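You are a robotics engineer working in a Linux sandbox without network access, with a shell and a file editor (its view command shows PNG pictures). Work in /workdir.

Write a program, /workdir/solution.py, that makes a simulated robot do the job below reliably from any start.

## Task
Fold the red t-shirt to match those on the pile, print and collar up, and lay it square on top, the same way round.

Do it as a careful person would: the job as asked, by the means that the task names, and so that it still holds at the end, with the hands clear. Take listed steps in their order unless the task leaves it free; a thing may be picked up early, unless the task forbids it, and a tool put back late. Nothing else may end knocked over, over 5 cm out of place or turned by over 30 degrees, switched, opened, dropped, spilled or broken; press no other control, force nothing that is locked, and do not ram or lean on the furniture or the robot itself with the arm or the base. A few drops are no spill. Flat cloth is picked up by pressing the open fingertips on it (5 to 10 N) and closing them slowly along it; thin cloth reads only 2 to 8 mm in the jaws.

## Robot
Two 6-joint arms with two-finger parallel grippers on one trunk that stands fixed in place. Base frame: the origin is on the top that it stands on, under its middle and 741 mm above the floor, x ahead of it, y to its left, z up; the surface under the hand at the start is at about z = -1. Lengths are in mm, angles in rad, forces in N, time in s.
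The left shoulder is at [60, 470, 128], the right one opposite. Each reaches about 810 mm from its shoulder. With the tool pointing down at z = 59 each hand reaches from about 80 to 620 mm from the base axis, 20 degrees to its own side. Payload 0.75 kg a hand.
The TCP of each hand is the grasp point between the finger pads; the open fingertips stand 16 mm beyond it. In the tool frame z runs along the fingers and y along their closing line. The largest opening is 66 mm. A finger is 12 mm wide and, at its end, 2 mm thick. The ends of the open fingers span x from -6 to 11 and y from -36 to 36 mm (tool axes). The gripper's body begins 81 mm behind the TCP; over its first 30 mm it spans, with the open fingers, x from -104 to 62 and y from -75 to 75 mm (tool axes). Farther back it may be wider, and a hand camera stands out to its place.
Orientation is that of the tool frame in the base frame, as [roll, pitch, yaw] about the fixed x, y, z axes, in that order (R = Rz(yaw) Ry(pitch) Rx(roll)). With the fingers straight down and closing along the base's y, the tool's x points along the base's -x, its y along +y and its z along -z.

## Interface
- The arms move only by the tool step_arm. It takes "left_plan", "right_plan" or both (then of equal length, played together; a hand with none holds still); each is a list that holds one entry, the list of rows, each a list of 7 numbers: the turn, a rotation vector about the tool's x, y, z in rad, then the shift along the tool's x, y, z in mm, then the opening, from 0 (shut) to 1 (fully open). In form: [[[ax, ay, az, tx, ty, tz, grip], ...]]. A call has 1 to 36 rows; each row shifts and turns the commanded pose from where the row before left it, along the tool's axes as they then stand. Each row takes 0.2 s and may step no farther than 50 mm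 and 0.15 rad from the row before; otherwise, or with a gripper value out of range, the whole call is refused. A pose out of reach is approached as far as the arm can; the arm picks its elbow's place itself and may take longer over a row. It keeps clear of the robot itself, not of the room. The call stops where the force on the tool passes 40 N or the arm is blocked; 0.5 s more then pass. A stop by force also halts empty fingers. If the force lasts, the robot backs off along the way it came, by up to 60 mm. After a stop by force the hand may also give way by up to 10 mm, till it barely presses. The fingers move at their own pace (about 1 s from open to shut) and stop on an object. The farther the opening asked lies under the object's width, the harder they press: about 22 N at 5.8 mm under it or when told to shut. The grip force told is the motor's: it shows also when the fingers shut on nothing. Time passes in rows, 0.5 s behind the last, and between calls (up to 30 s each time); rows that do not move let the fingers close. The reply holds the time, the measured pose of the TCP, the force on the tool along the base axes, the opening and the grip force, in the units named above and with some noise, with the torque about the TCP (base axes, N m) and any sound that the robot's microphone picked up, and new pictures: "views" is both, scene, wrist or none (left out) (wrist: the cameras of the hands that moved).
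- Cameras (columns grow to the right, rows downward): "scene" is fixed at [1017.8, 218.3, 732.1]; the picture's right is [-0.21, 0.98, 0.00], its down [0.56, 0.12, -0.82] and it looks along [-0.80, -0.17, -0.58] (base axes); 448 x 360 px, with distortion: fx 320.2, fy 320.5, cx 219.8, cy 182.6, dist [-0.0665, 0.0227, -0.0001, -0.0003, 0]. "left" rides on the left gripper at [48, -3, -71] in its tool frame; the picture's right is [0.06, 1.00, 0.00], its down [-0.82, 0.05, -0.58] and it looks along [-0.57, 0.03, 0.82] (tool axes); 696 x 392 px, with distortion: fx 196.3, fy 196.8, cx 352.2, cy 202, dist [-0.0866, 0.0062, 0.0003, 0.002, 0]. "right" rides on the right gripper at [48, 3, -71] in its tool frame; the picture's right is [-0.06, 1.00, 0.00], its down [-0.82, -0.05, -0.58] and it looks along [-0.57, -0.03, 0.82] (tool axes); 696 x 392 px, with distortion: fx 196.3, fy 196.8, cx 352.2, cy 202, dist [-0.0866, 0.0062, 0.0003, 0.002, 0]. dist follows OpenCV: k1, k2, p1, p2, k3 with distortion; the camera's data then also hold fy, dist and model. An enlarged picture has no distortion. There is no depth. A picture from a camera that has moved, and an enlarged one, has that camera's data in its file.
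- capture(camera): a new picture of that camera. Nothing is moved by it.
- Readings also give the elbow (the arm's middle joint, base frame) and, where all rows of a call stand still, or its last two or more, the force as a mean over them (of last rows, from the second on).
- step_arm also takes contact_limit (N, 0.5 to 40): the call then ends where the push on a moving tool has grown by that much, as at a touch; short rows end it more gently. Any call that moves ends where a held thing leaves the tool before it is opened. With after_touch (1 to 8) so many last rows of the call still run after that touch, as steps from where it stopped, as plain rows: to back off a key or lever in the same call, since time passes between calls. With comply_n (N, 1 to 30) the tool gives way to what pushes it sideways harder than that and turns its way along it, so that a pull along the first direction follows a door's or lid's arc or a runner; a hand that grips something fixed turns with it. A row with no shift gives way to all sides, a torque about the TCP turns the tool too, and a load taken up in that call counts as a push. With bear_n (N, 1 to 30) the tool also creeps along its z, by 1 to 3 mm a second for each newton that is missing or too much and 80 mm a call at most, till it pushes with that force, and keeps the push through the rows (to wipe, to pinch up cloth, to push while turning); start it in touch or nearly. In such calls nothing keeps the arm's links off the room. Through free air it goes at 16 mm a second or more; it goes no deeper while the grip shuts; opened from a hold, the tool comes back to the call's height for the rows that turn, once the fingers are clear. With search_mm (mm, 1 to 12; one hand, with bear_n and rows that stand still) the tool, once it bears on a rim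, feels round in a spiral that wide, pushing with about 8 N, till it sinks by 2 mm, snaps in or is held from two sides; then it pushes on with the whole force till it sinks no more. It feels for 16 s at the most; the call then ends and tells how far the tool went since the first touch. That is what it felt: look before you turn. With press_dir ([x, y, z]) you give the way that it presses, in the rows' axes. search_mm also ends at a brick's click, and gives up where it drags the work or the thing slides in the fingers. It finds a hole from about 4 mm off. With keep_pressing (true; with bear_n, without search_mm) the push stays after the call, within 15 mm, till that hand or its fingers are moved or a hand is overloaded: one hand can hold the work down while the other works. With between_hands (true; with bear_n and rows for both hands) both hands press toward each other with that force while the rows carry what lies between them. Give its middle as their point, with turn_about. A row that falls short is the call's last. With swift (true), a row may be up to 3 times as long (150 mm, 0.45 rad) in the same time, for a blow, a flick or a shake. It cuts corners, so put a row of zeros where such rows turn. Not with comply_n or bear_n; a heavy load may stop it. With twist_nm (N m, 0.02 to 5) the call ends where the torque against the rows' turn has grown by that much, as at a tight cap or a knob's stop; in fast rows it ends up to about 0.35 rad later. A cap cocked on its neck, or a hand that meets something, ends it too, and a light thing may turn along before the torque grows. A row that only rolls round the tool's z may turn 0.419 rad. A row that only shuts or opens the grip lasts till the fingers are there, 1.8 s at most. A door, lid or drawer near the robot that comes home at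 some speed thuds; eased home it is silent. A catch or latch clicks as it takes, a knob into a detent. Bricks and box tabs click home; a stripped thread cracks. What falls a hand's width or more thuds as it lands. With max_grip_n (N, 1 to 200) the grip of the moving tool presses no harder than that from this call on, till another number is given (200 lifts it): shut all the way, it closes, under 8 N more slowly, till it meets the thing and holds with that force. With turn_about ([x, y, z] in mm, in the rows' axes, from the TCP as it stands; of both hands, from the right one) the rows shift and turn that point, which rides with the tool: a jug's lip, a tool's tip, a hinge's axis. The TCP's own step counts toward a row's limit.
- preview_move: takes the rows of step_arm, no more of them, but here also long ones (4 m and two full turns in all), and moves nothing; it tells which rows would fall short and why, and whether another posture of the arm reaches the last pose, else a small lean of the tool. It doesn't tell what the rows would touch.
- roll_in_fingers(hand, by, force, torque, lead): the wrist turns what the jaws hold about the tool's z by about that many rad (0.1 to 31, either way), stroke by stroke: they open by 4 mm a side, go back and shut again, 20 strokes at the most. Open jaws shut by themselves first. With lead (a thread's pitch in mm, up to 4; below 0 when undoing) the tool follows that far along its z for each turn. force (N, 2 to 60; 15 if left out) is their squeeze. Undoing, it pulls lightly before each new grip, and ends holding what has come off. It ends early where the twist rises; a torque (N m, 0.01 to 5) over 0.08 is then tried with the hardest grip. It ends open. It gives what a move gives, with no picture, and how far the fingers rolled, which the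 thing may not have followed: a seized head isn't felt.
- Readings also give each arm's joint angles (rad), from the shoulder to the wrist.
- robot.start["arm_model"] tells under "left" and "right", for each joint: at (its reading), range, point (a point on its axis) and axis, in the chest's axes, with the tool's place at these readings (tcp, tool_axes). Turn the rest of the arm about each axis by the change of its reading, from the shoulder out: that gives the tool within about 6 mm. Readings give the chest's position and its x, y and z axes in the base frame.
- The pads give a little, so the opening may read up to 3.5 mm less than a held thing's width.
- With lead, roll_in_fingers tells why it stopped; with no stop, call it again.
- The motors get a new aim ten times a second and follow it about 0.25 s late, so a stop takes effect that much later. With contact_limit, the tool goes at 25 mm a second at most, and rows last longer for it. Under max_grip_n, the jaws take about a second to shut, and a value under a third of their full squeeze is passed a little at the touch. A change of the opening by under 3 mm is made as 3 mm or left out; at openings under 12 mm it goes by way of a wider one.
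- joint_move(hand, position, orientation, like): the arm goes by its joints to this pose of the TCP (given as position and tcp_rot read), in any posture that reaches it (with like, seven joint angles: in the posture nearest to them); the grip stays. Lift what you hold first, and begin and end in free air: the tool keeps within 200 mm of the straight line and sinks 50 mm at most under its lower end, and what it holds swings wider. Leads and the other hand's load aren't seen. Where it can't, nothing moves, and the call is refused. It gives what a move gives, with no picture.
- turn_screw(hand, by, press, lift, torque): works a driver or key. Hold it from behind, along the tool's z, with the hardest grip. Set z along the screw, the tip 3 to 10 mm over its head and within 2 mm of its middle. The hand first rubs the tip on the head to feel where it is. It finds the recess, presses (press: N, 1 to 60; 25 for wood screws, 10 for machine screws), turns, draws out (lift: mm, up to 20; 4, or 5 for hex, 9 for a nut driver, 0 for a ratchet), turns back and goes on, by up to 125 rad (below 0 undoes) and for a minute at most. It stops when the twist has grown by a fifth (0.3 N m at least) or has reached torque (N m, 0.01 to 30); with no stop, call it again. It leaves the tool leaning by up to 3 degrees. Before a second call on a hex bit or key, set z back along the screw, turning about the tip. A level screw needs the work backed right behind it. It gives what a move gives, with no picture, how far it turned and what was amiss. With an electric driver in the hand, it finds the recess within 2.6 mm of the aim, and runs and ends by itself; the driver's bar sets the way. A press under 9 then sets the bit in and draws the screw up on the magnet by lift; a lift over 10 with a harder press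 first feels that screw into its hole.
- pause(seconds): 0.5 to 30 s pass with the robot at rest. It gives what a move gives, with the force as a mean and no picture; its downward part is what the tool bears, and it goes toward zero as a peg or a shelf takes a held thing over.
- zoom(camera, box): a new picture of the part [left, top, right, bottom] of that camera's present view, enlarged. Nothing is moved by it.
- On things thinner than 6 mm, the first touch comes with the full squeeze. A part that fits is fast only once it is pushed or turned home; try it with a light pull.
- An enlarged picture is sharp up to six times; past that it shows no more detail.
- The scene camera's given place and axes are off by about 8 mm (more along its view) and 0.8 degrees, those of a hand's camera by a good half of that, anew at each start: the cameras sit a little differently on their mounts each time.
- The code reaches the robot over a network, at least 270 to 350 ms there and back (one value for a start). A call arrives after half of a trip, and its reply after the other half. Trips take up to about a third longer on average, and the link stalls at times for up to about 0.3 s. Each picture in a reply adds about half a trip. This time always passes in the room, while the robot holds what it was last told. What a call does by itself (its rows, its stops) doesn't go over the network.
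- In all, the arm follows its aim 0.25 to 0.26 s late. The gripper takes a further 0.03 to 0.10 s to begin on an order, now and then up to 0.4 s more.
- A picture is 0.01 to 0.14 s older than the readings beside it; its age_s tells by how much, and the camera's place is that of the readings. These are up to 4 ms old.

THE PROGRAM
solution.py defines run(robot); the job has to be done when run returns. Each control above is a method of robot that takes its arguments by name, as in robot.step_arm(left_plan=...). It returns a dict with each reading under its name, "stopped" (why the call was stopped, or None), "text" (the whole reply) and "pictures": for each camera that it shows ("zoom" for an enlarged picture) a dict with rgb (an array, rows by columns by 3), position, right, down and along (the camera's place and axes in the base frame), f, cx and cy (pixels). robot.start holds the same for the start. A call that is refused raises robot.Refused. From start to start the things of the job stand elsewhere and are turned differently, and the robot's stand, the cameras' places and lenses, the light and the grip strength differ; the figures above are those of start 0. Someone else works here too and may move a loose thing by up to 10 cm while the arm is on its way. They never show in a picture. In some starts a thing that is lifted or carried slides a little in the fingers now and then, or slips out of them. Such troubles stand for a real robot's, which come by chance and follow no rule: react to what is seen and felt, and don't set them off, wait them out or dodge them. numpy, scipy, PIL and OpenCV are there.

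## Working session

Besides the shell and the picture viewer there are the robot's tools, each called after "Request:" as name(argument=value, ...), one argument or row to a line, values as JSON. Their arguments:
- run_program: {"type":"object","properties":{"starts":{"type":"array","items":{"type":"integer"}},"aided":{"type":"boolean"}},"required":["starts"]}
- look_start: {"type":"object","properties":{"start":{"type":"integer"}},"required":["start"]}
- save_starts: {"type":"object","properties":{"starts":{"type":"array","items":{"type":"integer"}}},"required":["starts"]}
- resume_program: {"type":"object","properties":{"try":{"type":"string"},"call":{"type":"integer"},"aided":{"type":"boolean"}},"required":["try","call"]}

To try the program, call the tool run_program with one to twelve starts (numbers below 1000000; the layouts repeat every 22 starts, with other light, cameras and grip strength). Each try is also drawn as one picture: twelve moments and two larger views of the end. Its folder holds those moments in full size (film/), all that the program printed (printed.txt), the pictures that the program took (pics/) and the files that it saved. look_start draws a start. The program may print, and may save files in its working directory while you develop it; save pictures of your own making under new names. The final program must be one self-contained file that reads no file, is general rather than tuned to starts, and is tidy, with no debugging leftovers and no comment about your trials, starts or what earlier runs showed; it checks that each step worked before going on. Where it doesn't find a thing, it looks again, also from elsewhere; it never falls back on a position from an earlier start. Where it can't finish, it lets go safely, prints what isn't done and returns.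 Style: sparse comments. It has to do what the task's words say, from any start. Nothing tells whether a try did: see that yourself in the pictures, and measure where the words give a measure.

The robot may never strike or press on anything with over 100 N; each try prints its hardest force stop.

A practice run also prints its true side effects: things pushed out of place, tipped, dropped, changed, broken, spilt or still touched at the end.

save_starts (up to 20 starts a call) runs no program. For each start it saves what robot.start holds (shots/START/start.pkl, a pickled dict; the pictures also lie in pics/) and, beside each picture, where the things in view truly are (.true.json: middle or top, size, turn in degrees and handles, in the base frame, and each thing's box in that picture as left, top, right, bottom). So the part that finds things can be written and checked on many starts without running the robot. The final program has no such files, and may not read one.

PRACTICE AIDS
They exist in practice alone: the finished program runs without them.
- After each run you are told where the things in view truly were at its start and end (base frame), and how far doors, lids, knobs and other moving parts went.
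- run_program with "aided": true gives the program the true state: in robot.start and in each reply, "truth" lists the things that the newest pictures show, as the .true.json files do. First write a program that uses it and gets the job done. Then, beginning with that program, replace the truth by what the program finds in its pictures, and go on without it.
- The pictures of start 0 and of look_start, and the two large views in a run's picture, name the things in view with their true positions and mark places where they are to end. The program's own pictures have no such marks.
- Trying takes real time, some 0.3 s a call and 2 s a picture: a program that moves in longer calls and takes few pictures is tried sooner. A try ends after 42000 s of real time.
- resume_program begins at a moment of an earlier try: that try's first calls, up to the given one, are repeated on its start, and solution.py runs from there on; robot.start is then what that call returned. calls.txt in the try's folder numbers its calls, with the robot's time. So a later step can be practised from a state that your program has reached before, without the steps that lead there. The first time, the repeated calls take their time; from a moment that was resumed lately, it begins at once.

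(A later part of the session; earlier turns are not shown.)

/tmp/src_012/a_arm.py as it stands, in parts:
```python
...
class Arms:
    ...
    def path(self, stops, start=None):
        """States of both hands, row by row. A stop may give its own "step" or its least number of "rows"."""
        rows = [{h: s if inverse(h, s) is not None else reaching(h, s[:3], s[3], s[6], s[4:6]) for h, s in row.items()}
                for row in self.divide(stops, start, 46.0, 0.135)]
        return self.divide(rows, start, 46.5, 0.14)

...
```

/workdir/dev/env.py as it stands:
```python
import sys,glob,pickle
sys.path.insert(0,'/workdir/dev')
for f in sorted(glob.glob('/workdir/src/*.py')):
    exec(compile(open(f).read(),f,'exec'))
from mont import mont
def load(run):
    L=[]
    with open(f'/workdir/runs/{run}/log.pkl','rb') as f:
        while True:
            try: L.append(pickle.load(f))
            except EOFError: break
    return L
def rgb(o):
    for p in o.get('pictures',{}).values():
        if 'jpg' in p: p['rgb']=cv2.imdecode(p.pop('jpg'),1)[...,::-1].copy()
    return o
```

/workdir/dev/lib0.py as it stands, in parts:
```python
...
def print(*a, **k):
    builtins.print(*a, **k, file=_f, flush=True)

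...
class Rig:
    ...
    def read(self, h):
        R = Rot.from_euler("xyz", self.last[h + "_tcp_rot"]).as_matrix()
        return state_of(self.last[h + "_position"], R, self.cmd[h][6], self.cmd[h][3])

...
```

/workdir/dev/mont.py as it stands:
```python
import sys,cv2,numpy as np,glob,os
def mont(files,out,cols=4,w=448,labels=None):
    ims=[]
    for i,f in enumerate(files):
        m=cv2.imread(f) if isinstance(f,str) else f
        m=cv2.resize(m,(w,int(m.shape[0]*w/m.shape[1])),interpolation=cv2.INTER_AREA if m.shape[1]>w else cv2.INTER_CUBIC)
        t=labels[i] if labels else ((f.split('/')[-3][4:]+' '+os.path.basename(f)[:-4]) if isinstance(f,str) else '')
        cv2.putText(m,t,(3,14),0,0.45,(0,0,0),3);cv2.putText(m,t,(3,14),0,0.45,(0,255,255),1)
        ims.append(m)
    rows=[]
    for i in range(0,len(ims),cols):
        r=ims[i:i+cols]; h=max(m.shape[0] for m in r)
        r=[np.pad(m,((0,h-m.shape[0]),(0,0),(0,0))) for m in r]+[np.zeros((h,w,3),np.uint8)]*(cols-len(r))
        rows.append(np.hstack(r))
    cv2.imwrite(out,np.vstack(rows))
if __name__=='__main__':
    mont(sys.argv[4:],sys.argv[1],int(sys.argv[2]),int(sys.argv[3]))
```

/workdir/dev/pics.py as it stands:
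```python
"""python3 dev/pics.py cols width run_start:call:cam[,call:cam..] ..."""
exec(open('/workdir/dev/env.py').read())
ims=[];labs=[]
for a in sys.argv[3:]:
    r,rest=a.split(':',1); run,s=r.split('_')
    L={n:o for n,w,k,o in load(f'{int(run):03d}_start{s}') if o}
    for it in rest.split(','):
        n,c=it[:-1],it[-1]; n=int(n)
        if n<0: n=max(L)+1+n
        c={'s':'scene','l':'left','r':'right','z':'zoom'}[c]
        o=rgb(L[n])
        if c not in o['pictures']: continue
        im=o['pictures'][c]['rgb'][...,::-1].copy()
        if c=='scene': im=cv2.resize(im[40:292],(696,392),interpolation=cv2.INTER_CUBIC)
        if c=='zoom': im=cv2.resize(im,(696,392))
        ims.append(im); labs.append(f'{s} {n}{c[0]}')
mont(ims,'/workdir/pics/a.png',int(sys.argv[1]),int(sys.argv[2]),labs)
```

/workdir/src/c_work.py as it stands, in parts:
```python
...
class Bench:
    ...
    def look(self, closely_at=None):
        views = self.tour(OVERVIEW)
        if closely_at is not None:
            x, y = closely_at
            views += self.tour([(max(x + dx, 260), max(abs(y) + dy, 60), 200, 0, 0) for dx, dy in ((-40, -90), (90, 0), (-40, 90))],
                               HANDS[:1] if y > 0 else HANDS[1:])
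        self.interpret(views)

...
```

View /workdir/pics/a.png

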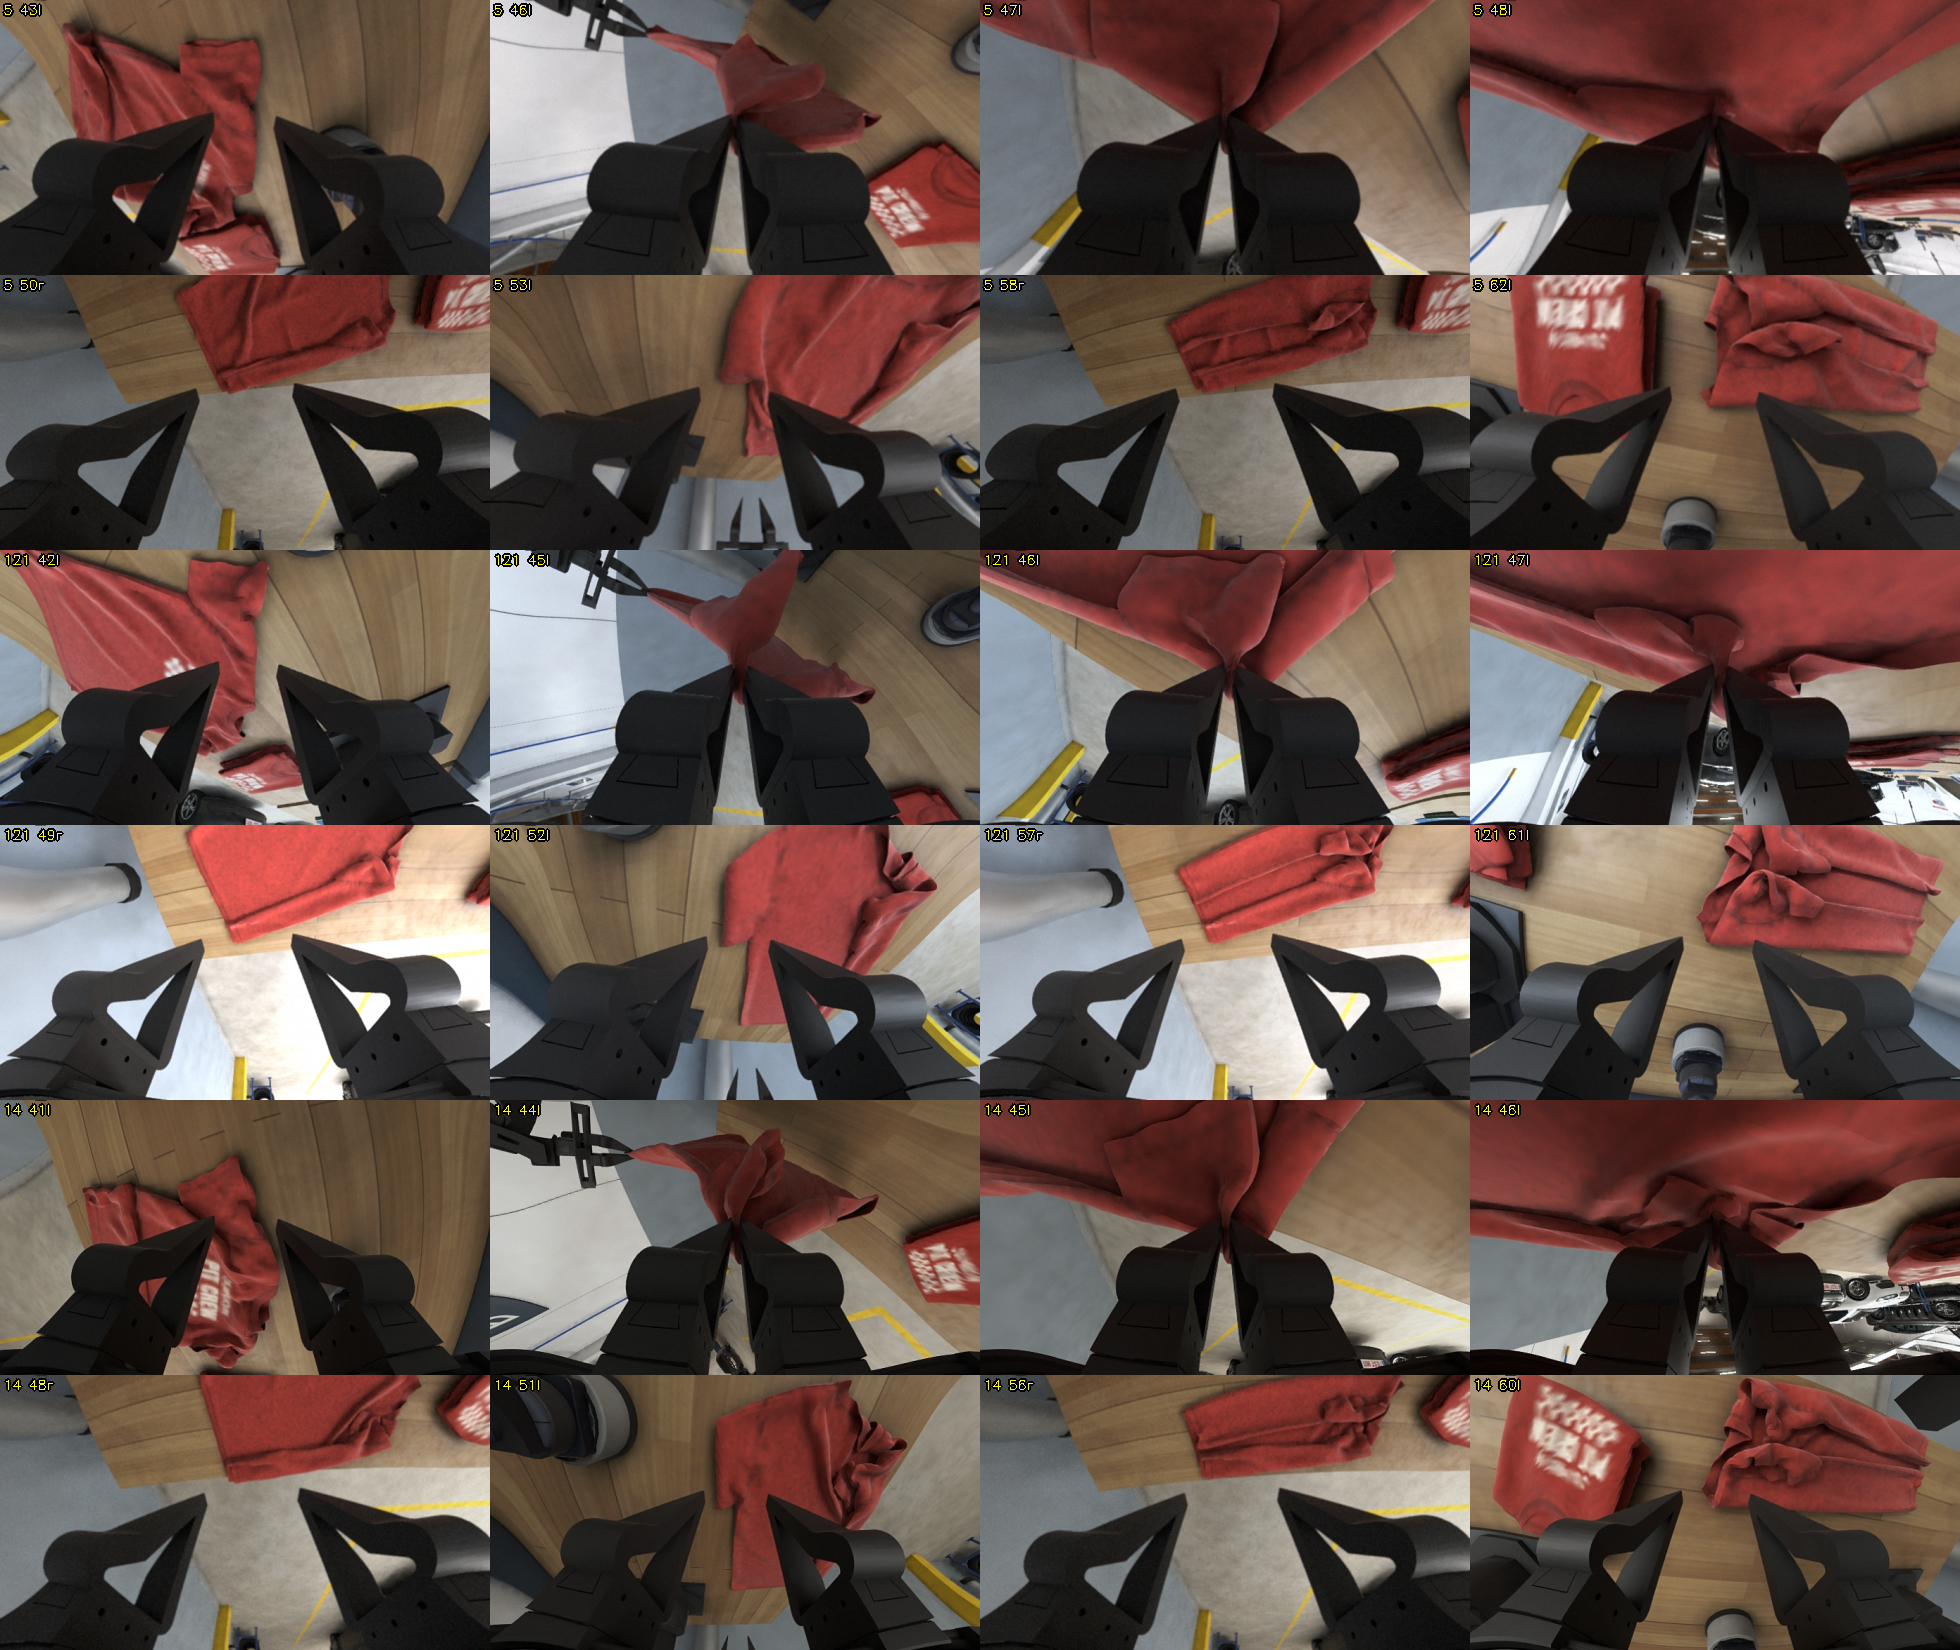

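```bash
cd /workdir && cat > /tmp/v.py <<'E'
exec(open('/workdir/dev/env.py').read())
import re
ims=[];labs=[]
for d in ['009_start113','009_start121','009_start119','009_start114','012_start121','012_start14','012_start16','012_start5']:
    fs=sorted(glob.glob(f'/workdir/runs/{d}/m*look.jpg'))
    for f in fs[1:4]:
        im=cv2.imread(f); ims.append(im[130:630,190:750] if '119' not in d else im[130:630,500:1060]); labs.append(f'{d[1:3]}_{d[9:]} {os.path.basename(f)[1:4]}')
mont(ims,'/workdir/pics/a.png',6,300,labs)
E
python3 /tmp/v.py
```

```text
(no output)
```

View /workdir/pics/a.png

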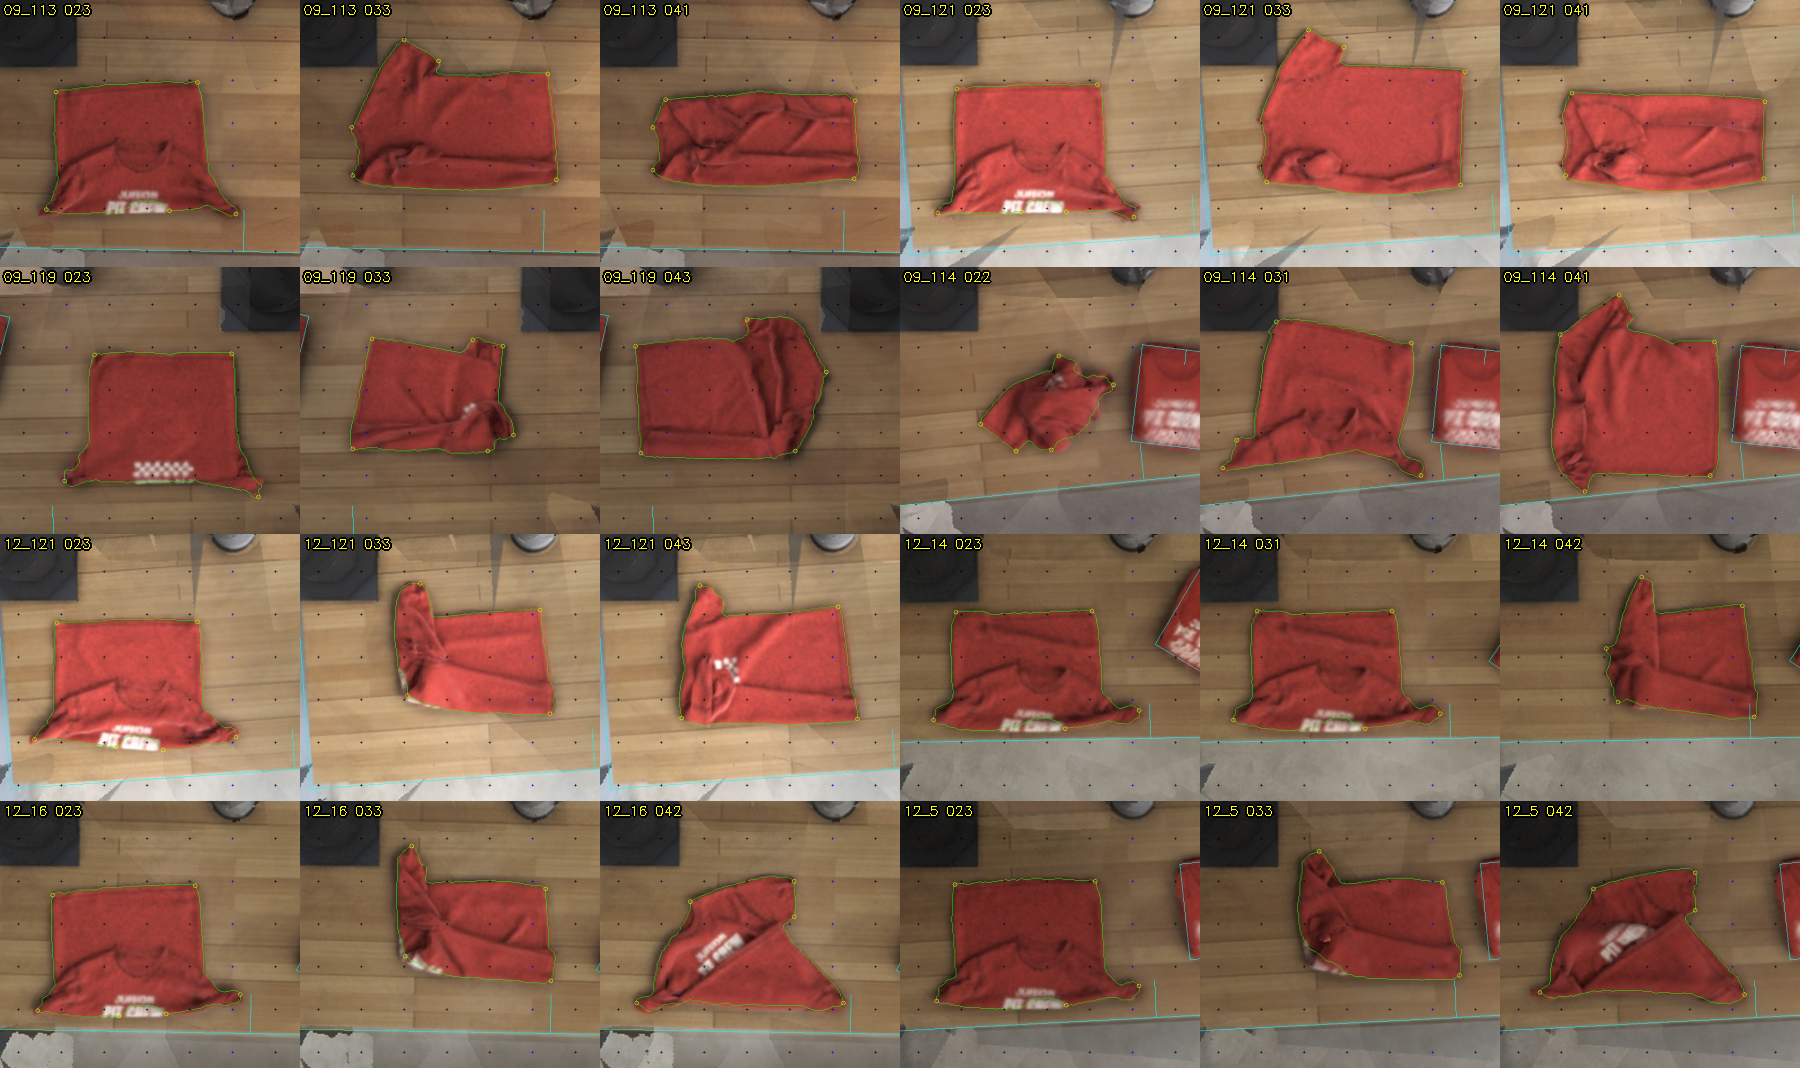

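```bash
cd /workdir && for v in 009 012; do echo "=== $v"; sed -n '/def side_grips\|def flank_grips\|def turn_over/,/def fold_in_half/p' /tmp/src_$v/d_job.py | grep -v "^$" | head -75; done; grep -n "cuff" /tmp/src_009/b_see.py /tmp/src_012/b_see.py; grep -hE "^(turn_over|flanks|fold_side)" runs/009_start113/verbose.txt runs/009_start121/verbose.txt runs/012_start16/verbose.txt | cut -c1-200
```

```text
=== 009
    def turn_over(self, flank, fold):
        """Lifts the shirt by one side, lays it across in front of the robot and, with fold, folds that side in."""
        hem_hand, sleeve_hand = self.hands
        goal = self.folding_place()
        doubled = flank.length < 0.8 * BODY_LENGTH
        out, up = flank.own(GRID[self.mask]).T
        cut = up[(abs(out - 30) < 8) & (up > 150)]
        grips = {hem_hand: edge_grip(edge_near(self.mask, flank.place([0, 24]))[0], flank.out),
                 sleeve_hand: edge_grip(*edge_near(self.mask, flank.place([30, cut.min() if doubled else cut.max()])))}
        grips[hem_hand].turn = turn = wrap(goal.angle - flank.angle)
        grips[sleeve_hand].turn = turn + wrap(angle_of(flank.out) - grips[sleeve_hand].closing) + doubled * flank.handed * np.pi
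        held = {hem_hand: np.array([-BITE, 24]), sleeve_hand: np.array([8, 360])}
        start = -BODY_WIDTH - SLEEVE_REACH
        aside = next((a for a in range(0, 160, 10) if reach(sleeve_hand, goal.place([start, 360 - a])) > 210), 160)
        def hanging(outs, z, yaws, along=0.0):
            return self.holding({h: (*goal.place([out, p[1] - along]), z + p[0]) for out, (h, p) in zip(outs, held.items())}, yaws)
        def turning(share, z, yaws):
            line = grips[sleeve_hand].point - grips[hem_hand].point
            middle = (1 - share) * (grips[hem_hand].point + line / 2) + share * goal.place([-220, 190 - aside])
            half = heading(angle_of(line) + share * turn) * np.interp(share, [0, 1], [np.linalg.norm(line), 310]) / 2
            return self.holding({hem_hand: (*middle - half, z), sleeve_hand: (*middle + half, z)}, partly(yaws, grips, share))
        def lift(yaws):
            return [turning(0, 180, yaws), turning(0.35, 330, yaws), turning(0.7, 420, yaws), hanging([-240, -240], 480, yaws, aside)]
        def lay(yaws):
            return [hanging([start + 40, start], 465, yaws, aside), hanging([start + 40, start], 425, yaws, aside),
                    hanging([-BODY_WIDTH - 10] * 2, BODY_WIDTH - 10, yaws), hanging([-110, -90], 130, yaws),
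                    self.holding({h: (*goal.place(p), 30) for h, p in held.items()}, yaws, step=30)]
        def finish(yaws):
            if fold:
                return self.arc(goal, held, dict.fromkeys(HANDS, (self.pile.width - BODY_WIDTH) / 2), yaws)
            return [self.holding({h: (*goal.place(p + [10, 0]), 12) for h, p in held.items()}, yaws)]
        dbg("turn_over", fold, goal.corner, np.degrees(goal.angle).round(), aside, {h: round(g.turn, 2) for h, g in grips.items()})  #D
        return self.handle(grips, lift, lay, finish)
    def arc(self, flank, held, creases, yaws):
        """Stops that swing held points of a flank over a crease that runs along it."""
        stops = []
        for angle in np.radians([50, 90, 130, 160, 180]):
            points = {h: (*flank.place([creases[h] + (p[0] - creases[h]) * np.cos(angle), p[1]]),
                          18 + 0.7 * (p[0] - creases[h]) * np.sin(angle)) for h, p in held.items()}
            stops.append(self.holding(points, yaws, 0.16 * angle * flank.out, step=30))
        return stops
    def fold_side(self, flank):
        """Folds the second side in by its hem corner and cuff, so that the shirt is as wide as the pile."""
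        hem_hand, sleeve_hand = self.hands
        out, up = flank.own(GRID[self.mask]).T
        cuff = np.array([out.max(), up[out > out.max() - 20].mean()])
        edges = {hem_hand: flank.own(edge_near(self.mask, flank.place([0, 24]))[0]), sleeve_hand: cuff}
        grips = {h: edge_grip(flank.place(p), flank.out) for h, p in edges.items()}
        rungs = np.arange(30, flank.length - 50, 10)
        slope, far = theilslopes([out[abs(up - r) < 5].min() for r in rungs], rungs, method="joint")[:2]
        creases = {h: far + slope * p[1] + self.pile.width + 3 for h, p in edges.items()}
        dbg("fold_side", edges, creases)  #D
        return self.handle(grips, lambda yaws: self.arc(flank, {h: p - [BITE, 0] for h, p in edges.items()}, creases, yaws))
    def fold_in_half(self, strip):
=== 012
    def turn_over(self, flank):
        """Lifts the shirt by one side and lays it across before the robot. Lying face down, it has that side folded in."""
        hem_hand, sleeve_hand = self.hands
        goal = self.folding_place()
        cuff = max(tips(self.mask), key=lambda tip: flank.own(tip[0])[0])
        grips = {hem_hand: edge_grip(edge_near(self.mask, flank.place([0, 24]))[0], flank.out),
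                 sleeve_hand: tip_grip(cuff, 0, 14)}
        turn = wrap(goal.angle - flank.angle)
        grips[hem_hand].turn = grips[sleeve_hand].turn = turn
        held = {hem_hand: np.array([-BITE, 24]), sleeve_hand: np.array([68, 340])}
        start = -BODY_WIDTH - SLEEVE_REACH
        aside = next((a for a in range(0, 160, 10) if reach(sleeve_hand, goal.place([start, 340 - a])) > 225), 160)
        line = grips[sleeve_hand].point - grips[hem_hand].point
        def hanging(outs, z, yaws, along=0.0):
            return self.holding({h: (*goal.place([out, p[1] - along]), z + VAR["rise"] * p[0]) for out, (h, p) in zip(outs, held.items())}, yaws)
        def turning(share, z, tilt, yaws):
            middle = (1 - share) * (grips[hem_hand].point + line / 2) + share * goal.place([-220, 180 - aside])
            way = heading(angle_of(line) + share * wrap(goal.angle - angle_of(line)))
            half = np.r_[way * np.cos(tilt), -np.sin(tilt)] * np.interp(share, [0, 0.5], [np.linalg.norm(line), 320]) / 2
            return self.holding({hem_hand: (*middle, z) - half, sleeve_hand: (*middle, z) + half}, partly(yaws, grips, share))
        def lift(yaws):
            return [turning(0.1, 170, 0.2, yaws), turning(0.5, 330, 0.6, yaws), turning(1, 430, 0.8, yaws),
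                    turning(1, 490, 0.3, yaws), hanging([-260, -260], 480, yaws, aside)]
        def lay(yaws):
            return [hanging([start + 40, start], 455, yaws, aside), hanging([start + 40, start], 425, yaws, aside),
                    hanging([-BODY_WIDTH - 10] * 2, BODY_WIDTH - 10, yaws), hanging([-115, -60], 125, yaws),
                    self.holding({h: (*goal.place(p), 30) for h, p in held.items()}, yaws, step=35)]
        def fold(yaws):
            return self.arc(goal, held, dict.fromkeys(HANDS, (self.strip_width - BODY_WIDTH) / 2), yaws)
        dbg("turn_over", goal.corner, np.degrees(goal.angle).round(), aside, flank.own(cuff[0]))  #D
        if not self.take(grips, lift, lay, fold):
            return False
        self.carry(*lift(self.yaws))
        self.carry(*lay(self.yaws), views="both")
        chest = Box(goal.place([-BODY_WIDTH / 2, 290]), goal.angle, 240, 220).distance(GRID) < 0
        ink = max(area(chest & (v.from_above(self.level + 6, v.ink)[0] > 0.5)) for v in self.pictures())
        dbg("ink", ink)  #D
        if ink < 1500:
            self.carry(*fold(self.yaws))
        self.let_go()
        return True
    def arc(self, flank, held, creases, yaws):
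        """Stops that swing held points of a flank over a crease that runs along it."""
        stops = []
        for angle in np.radians([50, 90, 130, 160, 180]):
            points = {h: (*flank.place([creases[h] + (p[0] - creases[h]) * np.cos(angle), p[1]]),
                          18 + 0.7 * (p[0] - creases[h]) * np.sin(angle)) for h, p in held.items()}
            stops.append(self.holding(points, yaws, 0.16 * angle * flank.out, step=30))
        return stops
    def fold_side(self, flank):
        """Folds the second side in by its hem corner and cuff, so that the shirt is as wide as the pile."""
        hem_hand, sleeve_hand = self.hands
        out, up = flank.own(GRID[self.mask]).T
        cuff = np.array([out.max(), up[out > out.max() - 20].mean()])
        edges = {hem_hand: flank.own(edge_near(self.mask, flank.place([0, 24]))[0]), sleeve_hand: cuff}
        grips = {h: edge_grip(flank.place(p), flank.out) for h, p in edges.items()}
        rungs = np.arange(30, flank.length - 50, 10)
        slope, far = theilslopes([out[abs(up - r) < 5].min() for r in rungs], rungs, method="joint")[:2]
        creases = {h: far + slope * p[1] + self.strip_width for h, p in edges.items()}
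        dbg("fold_side", edges, creases)  #D
        return self.handle(grips, lambda yaws: self.arc(flank, {h: p - [BITE, -12 * (h == sleeve_hand)] for h, p in edges.items()}, creases, yaws))
    def end_grips(self, box, left_side):
        """Grips at both corners of the end of a box that faces away from the collar."""
        own = box.own(GRID[self.mask])
        sides = np.percentile(own[abs(own[:, 1] + box.length / 2 - 35) < 10, 0], [0.5, 99.5]) + [CORNER_INSET, -CORNER_INSET]
        return {h: edge_grip(box.place([a, own[abs(own[:, 0] - a) < 6, 1].min()]), -box.up)
                for h, a in zip(HANDS, sides[::-1] if left_side > 0 else sides)}
    def fold_in_half(self, strip):
flanks []
flanks [([197.0, -72.0], 4, 1, 3, 346, 295)]
turn_over True [520.  55.] -90.0 50 {'left': np.float64(-1.64), 'right': np.float64(1.08)}
flanks [([174.0, 38.0], 275, -1, 3, 267, 464)]
fold_side {'left': array([-6.97559296, 23.99867619]), 'right': array([ 96.79823728, 330.2902906 ])} {'left': np.float64(-66.95646632929407), 'right': np.float64(-41.3458044869555)}
flanks []
flanks [([204.0, -70.0], 2, 1, 2, 348, 293)]
turn_over True [520.  55.] -90.0 50 {'left': np.float64(-1.61), 'right': np.float64(0.97)}
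flanks [([173.0, 74.0], 268, -1, 1, 290, 464)]
fold_side {'left': array([-2.6104304 , 23.79026073]), 'right': array([ 77.82214318, 357.72336886])} {'left': np.float64(-81.67506803866411), 'right': np.float64(-79.07098861053487)}
flanks []
flanks []
flanks []
flanks [([202.0, -78.0], 3, 1, 2, 348, 297)]
turn_over [525.  50.] -90.0 50 [ 79.31332845 268.19680619]
flanks []
```

```bash
cd /workdir && cat > /tmp/v.py <<'E'
exec(open('/workdir/dev/env.py').read())
for s,ns in ((5,(60,70,82)),(121,(59,69)),(14,(58,68))):
    L={n:o for n,w,k,o in load(f'013_start{s}') if o}
    for n in ns:
        for x in L[n]['truth']:
            if x['name']=='red t-shirt' or n==82: print(s,n,{k:v for k,v in x.items() if k not in('box','boxes','name')} if n in(82,) or 1 else '')
E
python3 /tmp/v.py | cut -c1-900; grep "^look" runs/013_start5/verbose.txt | tail -3; cat dev/t6.py dev/all6.sh dev/t3.py dev/ed.py
```

```text
5 60 {'centre': [382.0, -146.0, 6.0], 'corners': [[521.0, -376.0, 0.0], [420.0, 61.0, 7.0], [233.0, 27.0, 5.0], [359.0, -415.0, 10.0]], 'top_z': 46.0, 'own_corners': [[483.0, -357.0, 7.0], [405.0, -394.0, 14.0], [352.0, -75.0, 9.0], [392.0, -6.0, 3.0]], 'lies_open': 0.49, 'neck': [293.0, 31.0, 2.0]}
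5 70 {'centre': [367.0, -90.0, 13.0], 'corners': [[476.0, -171.0, 2.0], [444.0, 28.0, 9.0], [249.0, -13.0, 15.0], [304.0, -223.0, 28.0]], 'top_z': 50.0, 'own_corners': [[436.0, -152.0, 4.0], [361.0, -186.0, 12.0], [296.0, -82.0, 7.0], [396.0, -125.0, 26.0]], 'lies_open': 0.25, 'neck': [364.0, -196.0, 24.0]}
5 82 {'centre': [267.0, 237.0, 56.0], 'corners': [[367.0, 149.0, 51.0], [353.0, 349.0, 54.0], [134.0, 273.0, 54.0], [177.0, 126.0, 66.0]], 'top_z': 87.0, 'own_corners': [[207.0, 177.0, 48.0], [194.0, 256.0, 46.0], [287.0, 316.0, 51.0], [222.0, 217.0, 70.0]], 'lies_open': 0.24, 'neck': [179.0, 247.0, 41.0]}
5 82 {'centre': [262.0, 222.0, 28.0], 'size': [215.0, 244.0, 21.0], 'yaw': 97.0, 'tilt': 0, 'foot_top_z': [18.0, 38.0]}
5 82 {'centre': [250.0, 214.0, 7.0], 'size': [215.0, 244.0, 21.0], 'yaw': 95.0, 'tilt': 0, 'foot_top_z': [-5.0, 19.0]}
121 59 {'centre': [366.0, -122.0, 1.0], 'corners': [[530.0, -347.0, -1.0], [408.0, 63.0, 13.0], [211.0, 53.0, -1.0], [352.0, -397.0, 3.0]], 'top_z': 28.0, 'own_corners': [[472.0, -351.0, 14.0], [413.0, -366.0, 9.0], [299.0, -23.0, 10.0], [377.0, -15.0, 4.0]], 'lies_open': 0.51, 'neck': [293.0, 59.0, 11.0]}
121 69 {'centre': [334.0, -26.0, 7.0], 'corners': [[441.0, -117.0, 2.0], [398.0, 106.0, 11.0], [210.0, 42.0, 19.0], [263.0, -156.0, 4.0]], 'top_z': 51.0, 'own_corners': [[376.0, -119.0, 4.0], [330.0, -129.0, 1.0], [288.0, -51.0, 9.0], [355.0, -26.0, 2.0]], 'lies_open': 0.25, 'neck': [347.0, -118.0, 38.0]}
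14 58 {'centre': [380.0, -118.0, 0.0], 'corners': [[483.0, -369.0, -3.0], [441.0, 63.0, 7.0], [267.0, 75.0, 5.0], [329.0, -386.0, -5.0]], 'top_z': 40.0, 'own_corners': [[430.0, -362.0, 15.0], [393.0, -359.0, 9.0], [328.0, 7.0, 1.0], [375.0, -20.0, 3.0]], 'lies_open': 0.47, 'neck': [340.0, 78.0, 6.0]}
14 68 {'centre': [377.0, -37.0, 6.0], 'corners': [[463.0, -136.0, -2.0], [468.0, 76.0, 3.0], [279.0, 64.0, -3.0], [303.0, -161.0, 22.0]], 'top_z': 36.0, 'own_corners': [[393.0, -119.0, 7.0], [380.0, -122.0, 7.0], [293.0, -43.0, -4.0], [416.0, -69.0, 7.0]], 'lies_open': 0.24, 'neck': [365.0, -152.0, -2.0]}
look 60 area 87312.5 pile [261. 222.] -174.0 205 225 36 [ -1. -58.]
look 70 area 42081.25 pile [261. 222.] -174.0 206 226 36 [ -1. -58.]
look 82 area 0.0 pile [261. 222.] -174.0 206 226 36 [ -1. -58.]
"""plan all steps on ideal shapes"""
exec(open('/workdir/dev/env.py').read()); exec(open('/workdir/dev/fake.py').read())
C=pickle.load(open('/workdir/dev/cache.pkl','rb'))
dbg_move=lambda *a:None; dbg_map=lambda *a:None
Job.check_unmoved=lambda *a:None
def box(d):
    b=Box([0,0],0); vars(b).update(d); return b
def poly(P):
    m=np.zeros(GRID.shape[:2],np.uint8); cv2.fillPoly(m,[np.round((np.array(P)-CORNER)/CELL)[:,::-1].astype(np.int32)],1); return m>0
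last=[None]; _dbg=dbg
LANES=[]
def dbg(*a):
    if a[0] in('shake_out','spread_out','turn_over','fold_in_half'): LANES.append(a)
    if a[0]=='shove': last[0]=a[4],np.radians(a[5])
    if a[0]=='no plan' and len(a)>2 or '-v' in sys.argv: _dbg(*a)
def moved(j,at=None):
    p=Box(*last[0],j.pile.width,j.pile.length); p.height=j.pile.height; p.mask=j.pile.mask; j.set_pile(p); R.append('push')
Job.look=moved
class NoView:
    ink=cloth=clear=None
    def from_above(self,h,*l): return [np.zeros(GRID.shape[:2],np.float32)]*(len(l)+1)
Job.pictures=lambda j:[NoView()]
for k,c in C.items():
    if [a for a in sys.argv[1:] if a!='-v'] and k not in sys.argv[1:]: continue
    t=time.time()
    j=Job(Fake(c['start'])); j.level=j.floor=c['level']; j.table=box(c['table']); j.set_pile(box(c['pile'])); j.mask=c['mask']; j.ink=0*j.mask; j.home=Box(j.pile.centre,j.pile.angle)
    R=[]; ok=lambda n,v: R.append(n if v else n.upper()+'-FAILS')
    side=SIDE[j.hands[0]]; LANES.clear()
    j.clear_folding_place(); ok('shake',j.shake_out(c['pair']))
    l=LANES[0]; l=Flank(l[1],np.radians(l[2]),side)
    j.mask=poly(l.place([(-172,0),(172,0),(172,215),(245,300),(225,320),(-225,320),(-245,300),(-172,215)]))
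    ok('spread',any(j.spread_out(f) for f in flanks(j.mask)))
    l=LANES[-1]; n=l[3]; l=Flank(l[1],np.radians(l[2]),side)
    H=np.array([(62,0),(260,127),(210,207),(172,175),(172,n)]); m=poly(l.place(np.r_[H,H[::-1]*[-1,1]]))
    for name,hd in (('turnUP',side),('turnDOWN',-side)):
        j.mask=m; F=[f for f in flanks(m) if f.handed==hd and f.yoke>85]
        j.clear_folding_place(); ok(name,F and j.turn_over(F[0]))
    g=j.folding_place()
    j.mask=poly(g.place([[-75,0],[-75,442],[-110,465],[-235,465],[-435,338],[-383,258],[-345,290],[-345,0]]))
    ok('side',j.fold_side(max(flanks(j.mask),key=lambda f:f.length)))
    j.mask=poly(g.place([[-70,0],[-70,440],[-110,465],[-235,465],[-275,440],[-275,0]]))
    ok('half',j.fold_in_half(fit_box(j.mask,side*np.pi/2)))
    e=LANES[-1][-2]-30
    j.mask=poly(g.place([[-70,e],[-70,e+232],[-275,e+232],[-275,e]]))
    j.shove_until(j.awkwardness,55)
    ok('stack',j.stack(fit_box(j.mask,-side*np.pi/2)))
    j.mask=j.mask&False
    j.shove_until(j.misplacement,25,both_ways=False)
    print('#####',k,j.home.centre.round(),*[(l[1].round().astype(int).tolist(),*map(int,l[2:5 if l[0][1] in 'pu' else 4])) for l in LANES[:3]],e+30,*R,round(j.misplacement(j.pile)),j.arms.reply['t'],round(time.time()-t),flush=True)
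cd /workdir; python3 dev/t6.py 110 111 113 114 116 117 119 121 2>&1 | cut -c1-250 > /tmp/o1 & python3 dev/t6.py 122 123 128 129 14 16 5 61 2>&1 | cut -c1-250 > /tmp/o2; wait; cat /tmp/o1 /tmp/o2
exec(open('/workdir/dev/env.py').read()); exec(open('/workdir/dev/fake.py').read())
def job(run_,ns=range(1,12)):
    L=load(run_); j=Job(Fake(L[0][3])); j.errors,j.level=[l[2] for l in L if l[1]=='calibration'][0][:2]; j.floor=j.level
    get=lambda ns:[View(c,o).correct(j.errors) for n,what,kw,o in L if n in ns and o for c in rgb(o)['pictures']]
    V=get(range(1,12)); j.table=find_table(V,j.level); j.interpret(V); j.get=get; j.L=L
    return j
if __name__=='__main__':
  dbg_move=lambda *a:None
  ims=[]
  for d in sorted(glob.glob('runs/008_*'))+sorted(glob.glob('runs/007_*')):
    j=job(d[5:]); print('==',d,[(t['centre'],t['yaw']+90) for t in j.L[11][3]['truth'] if 'fold' in t['name'] and t['centre'][2]>15]); t=time.time()
    j.feel_table(); p=j.tip_pairs()[0]
    print(j.shake_out(p) or ('draw',j.draw_in(p)), round(time.time()-t,1))
    if d[-2:] in('16','61') and '007' in d:
        j.interpret(j.get((23,24,25)))
        for f in flanks(j.mask): print(f.corner,f.angle,f.handed,f.misfit,f.width,f.length,j.turn_over(f))
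    g=j.folding_place()
    ims.append(dbg_map('',j.views,j.level+6,[j.mask],[j.pile,j.table,g.place([[-70,0],[-70,465],[-345,430],[-435,330],[-345,290],[-345,0],[0,0]])],[t[0] for t in p.values()]))
  mont(ims,'pics/a.png',4,500)
def sub(path, old, new):
    s=open(path).read(); assert s.count(old)==1,(path,old,s.count(old)); open(path,'w').write(s.replace(old,new))
def block(path, first, upto, new):
    s=open(path).read(); a=s.index(first); b=s.index(upto,a+1) if upto else len(s); open(path,'w').write(s[:a]+new+s[b:])
A,B,C,D=['/workdir/src/'+n for n in('a_arm.py','b_see.py','c_work.py','d_job.py')]
```

```bash
cd /workdir && grep -A3 "def tip_grip" /tmp/src_012/*.py /tmp/src_009/*.py | cut -c1-170; grep -h "carry<pinch" runs/012_start{116,122,5,121,16}/verbose.txt runs/009_start{116,61,113}/verbose.txt | cut -c1-5 | tr '\n' ' '; python3 dev/pics.py 6 330 12_116:17l,18l,18s 12_122:17l,18l,18s 12_5:17l,18l,18s 12_121:17l,18l,18s 9_116:17l,18l,18s 9_61:17l,18l,18s 13_121:17l,18l,18s 13_119:17r,18r,18s 13_123:17r,18r,18s 13_116:17l,18l,18s
```

```text
/tmp/src_012/d_job.py:def tip_grip(tip, turn, bite=20):
/tmp/src_012/d_job.py-    return Grip(tip[0] - bite * tip[1], angle_of(tip[1]) + np.pi / 2, 0.8, 0.75, turn=turn)
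/tmp/src_012/d_job.py-
/tmp/src_012/d_job.py-
--
/tmp/src_009/d_job.py:def tip_grip(tip, turn):
/tmp/src_009/d_job.py-    return Grip(tip[0] - 20 * tip[1], angle_of(tip[1]) + np.pi / 2, 0.8, 0.9, turn=turn)
/tmp/src_009/d_job.py-
/tmp/src_009/d_job.py-
[17]  [26]  [17]  [26]  [17]  [26]  [36]  [17]  [26]  [36]  [46]  [17]  [26]  [36]  [17]  [26]  [36]  [17]  [26]  [17]  [26]  [36]  [44]  [54]  
```

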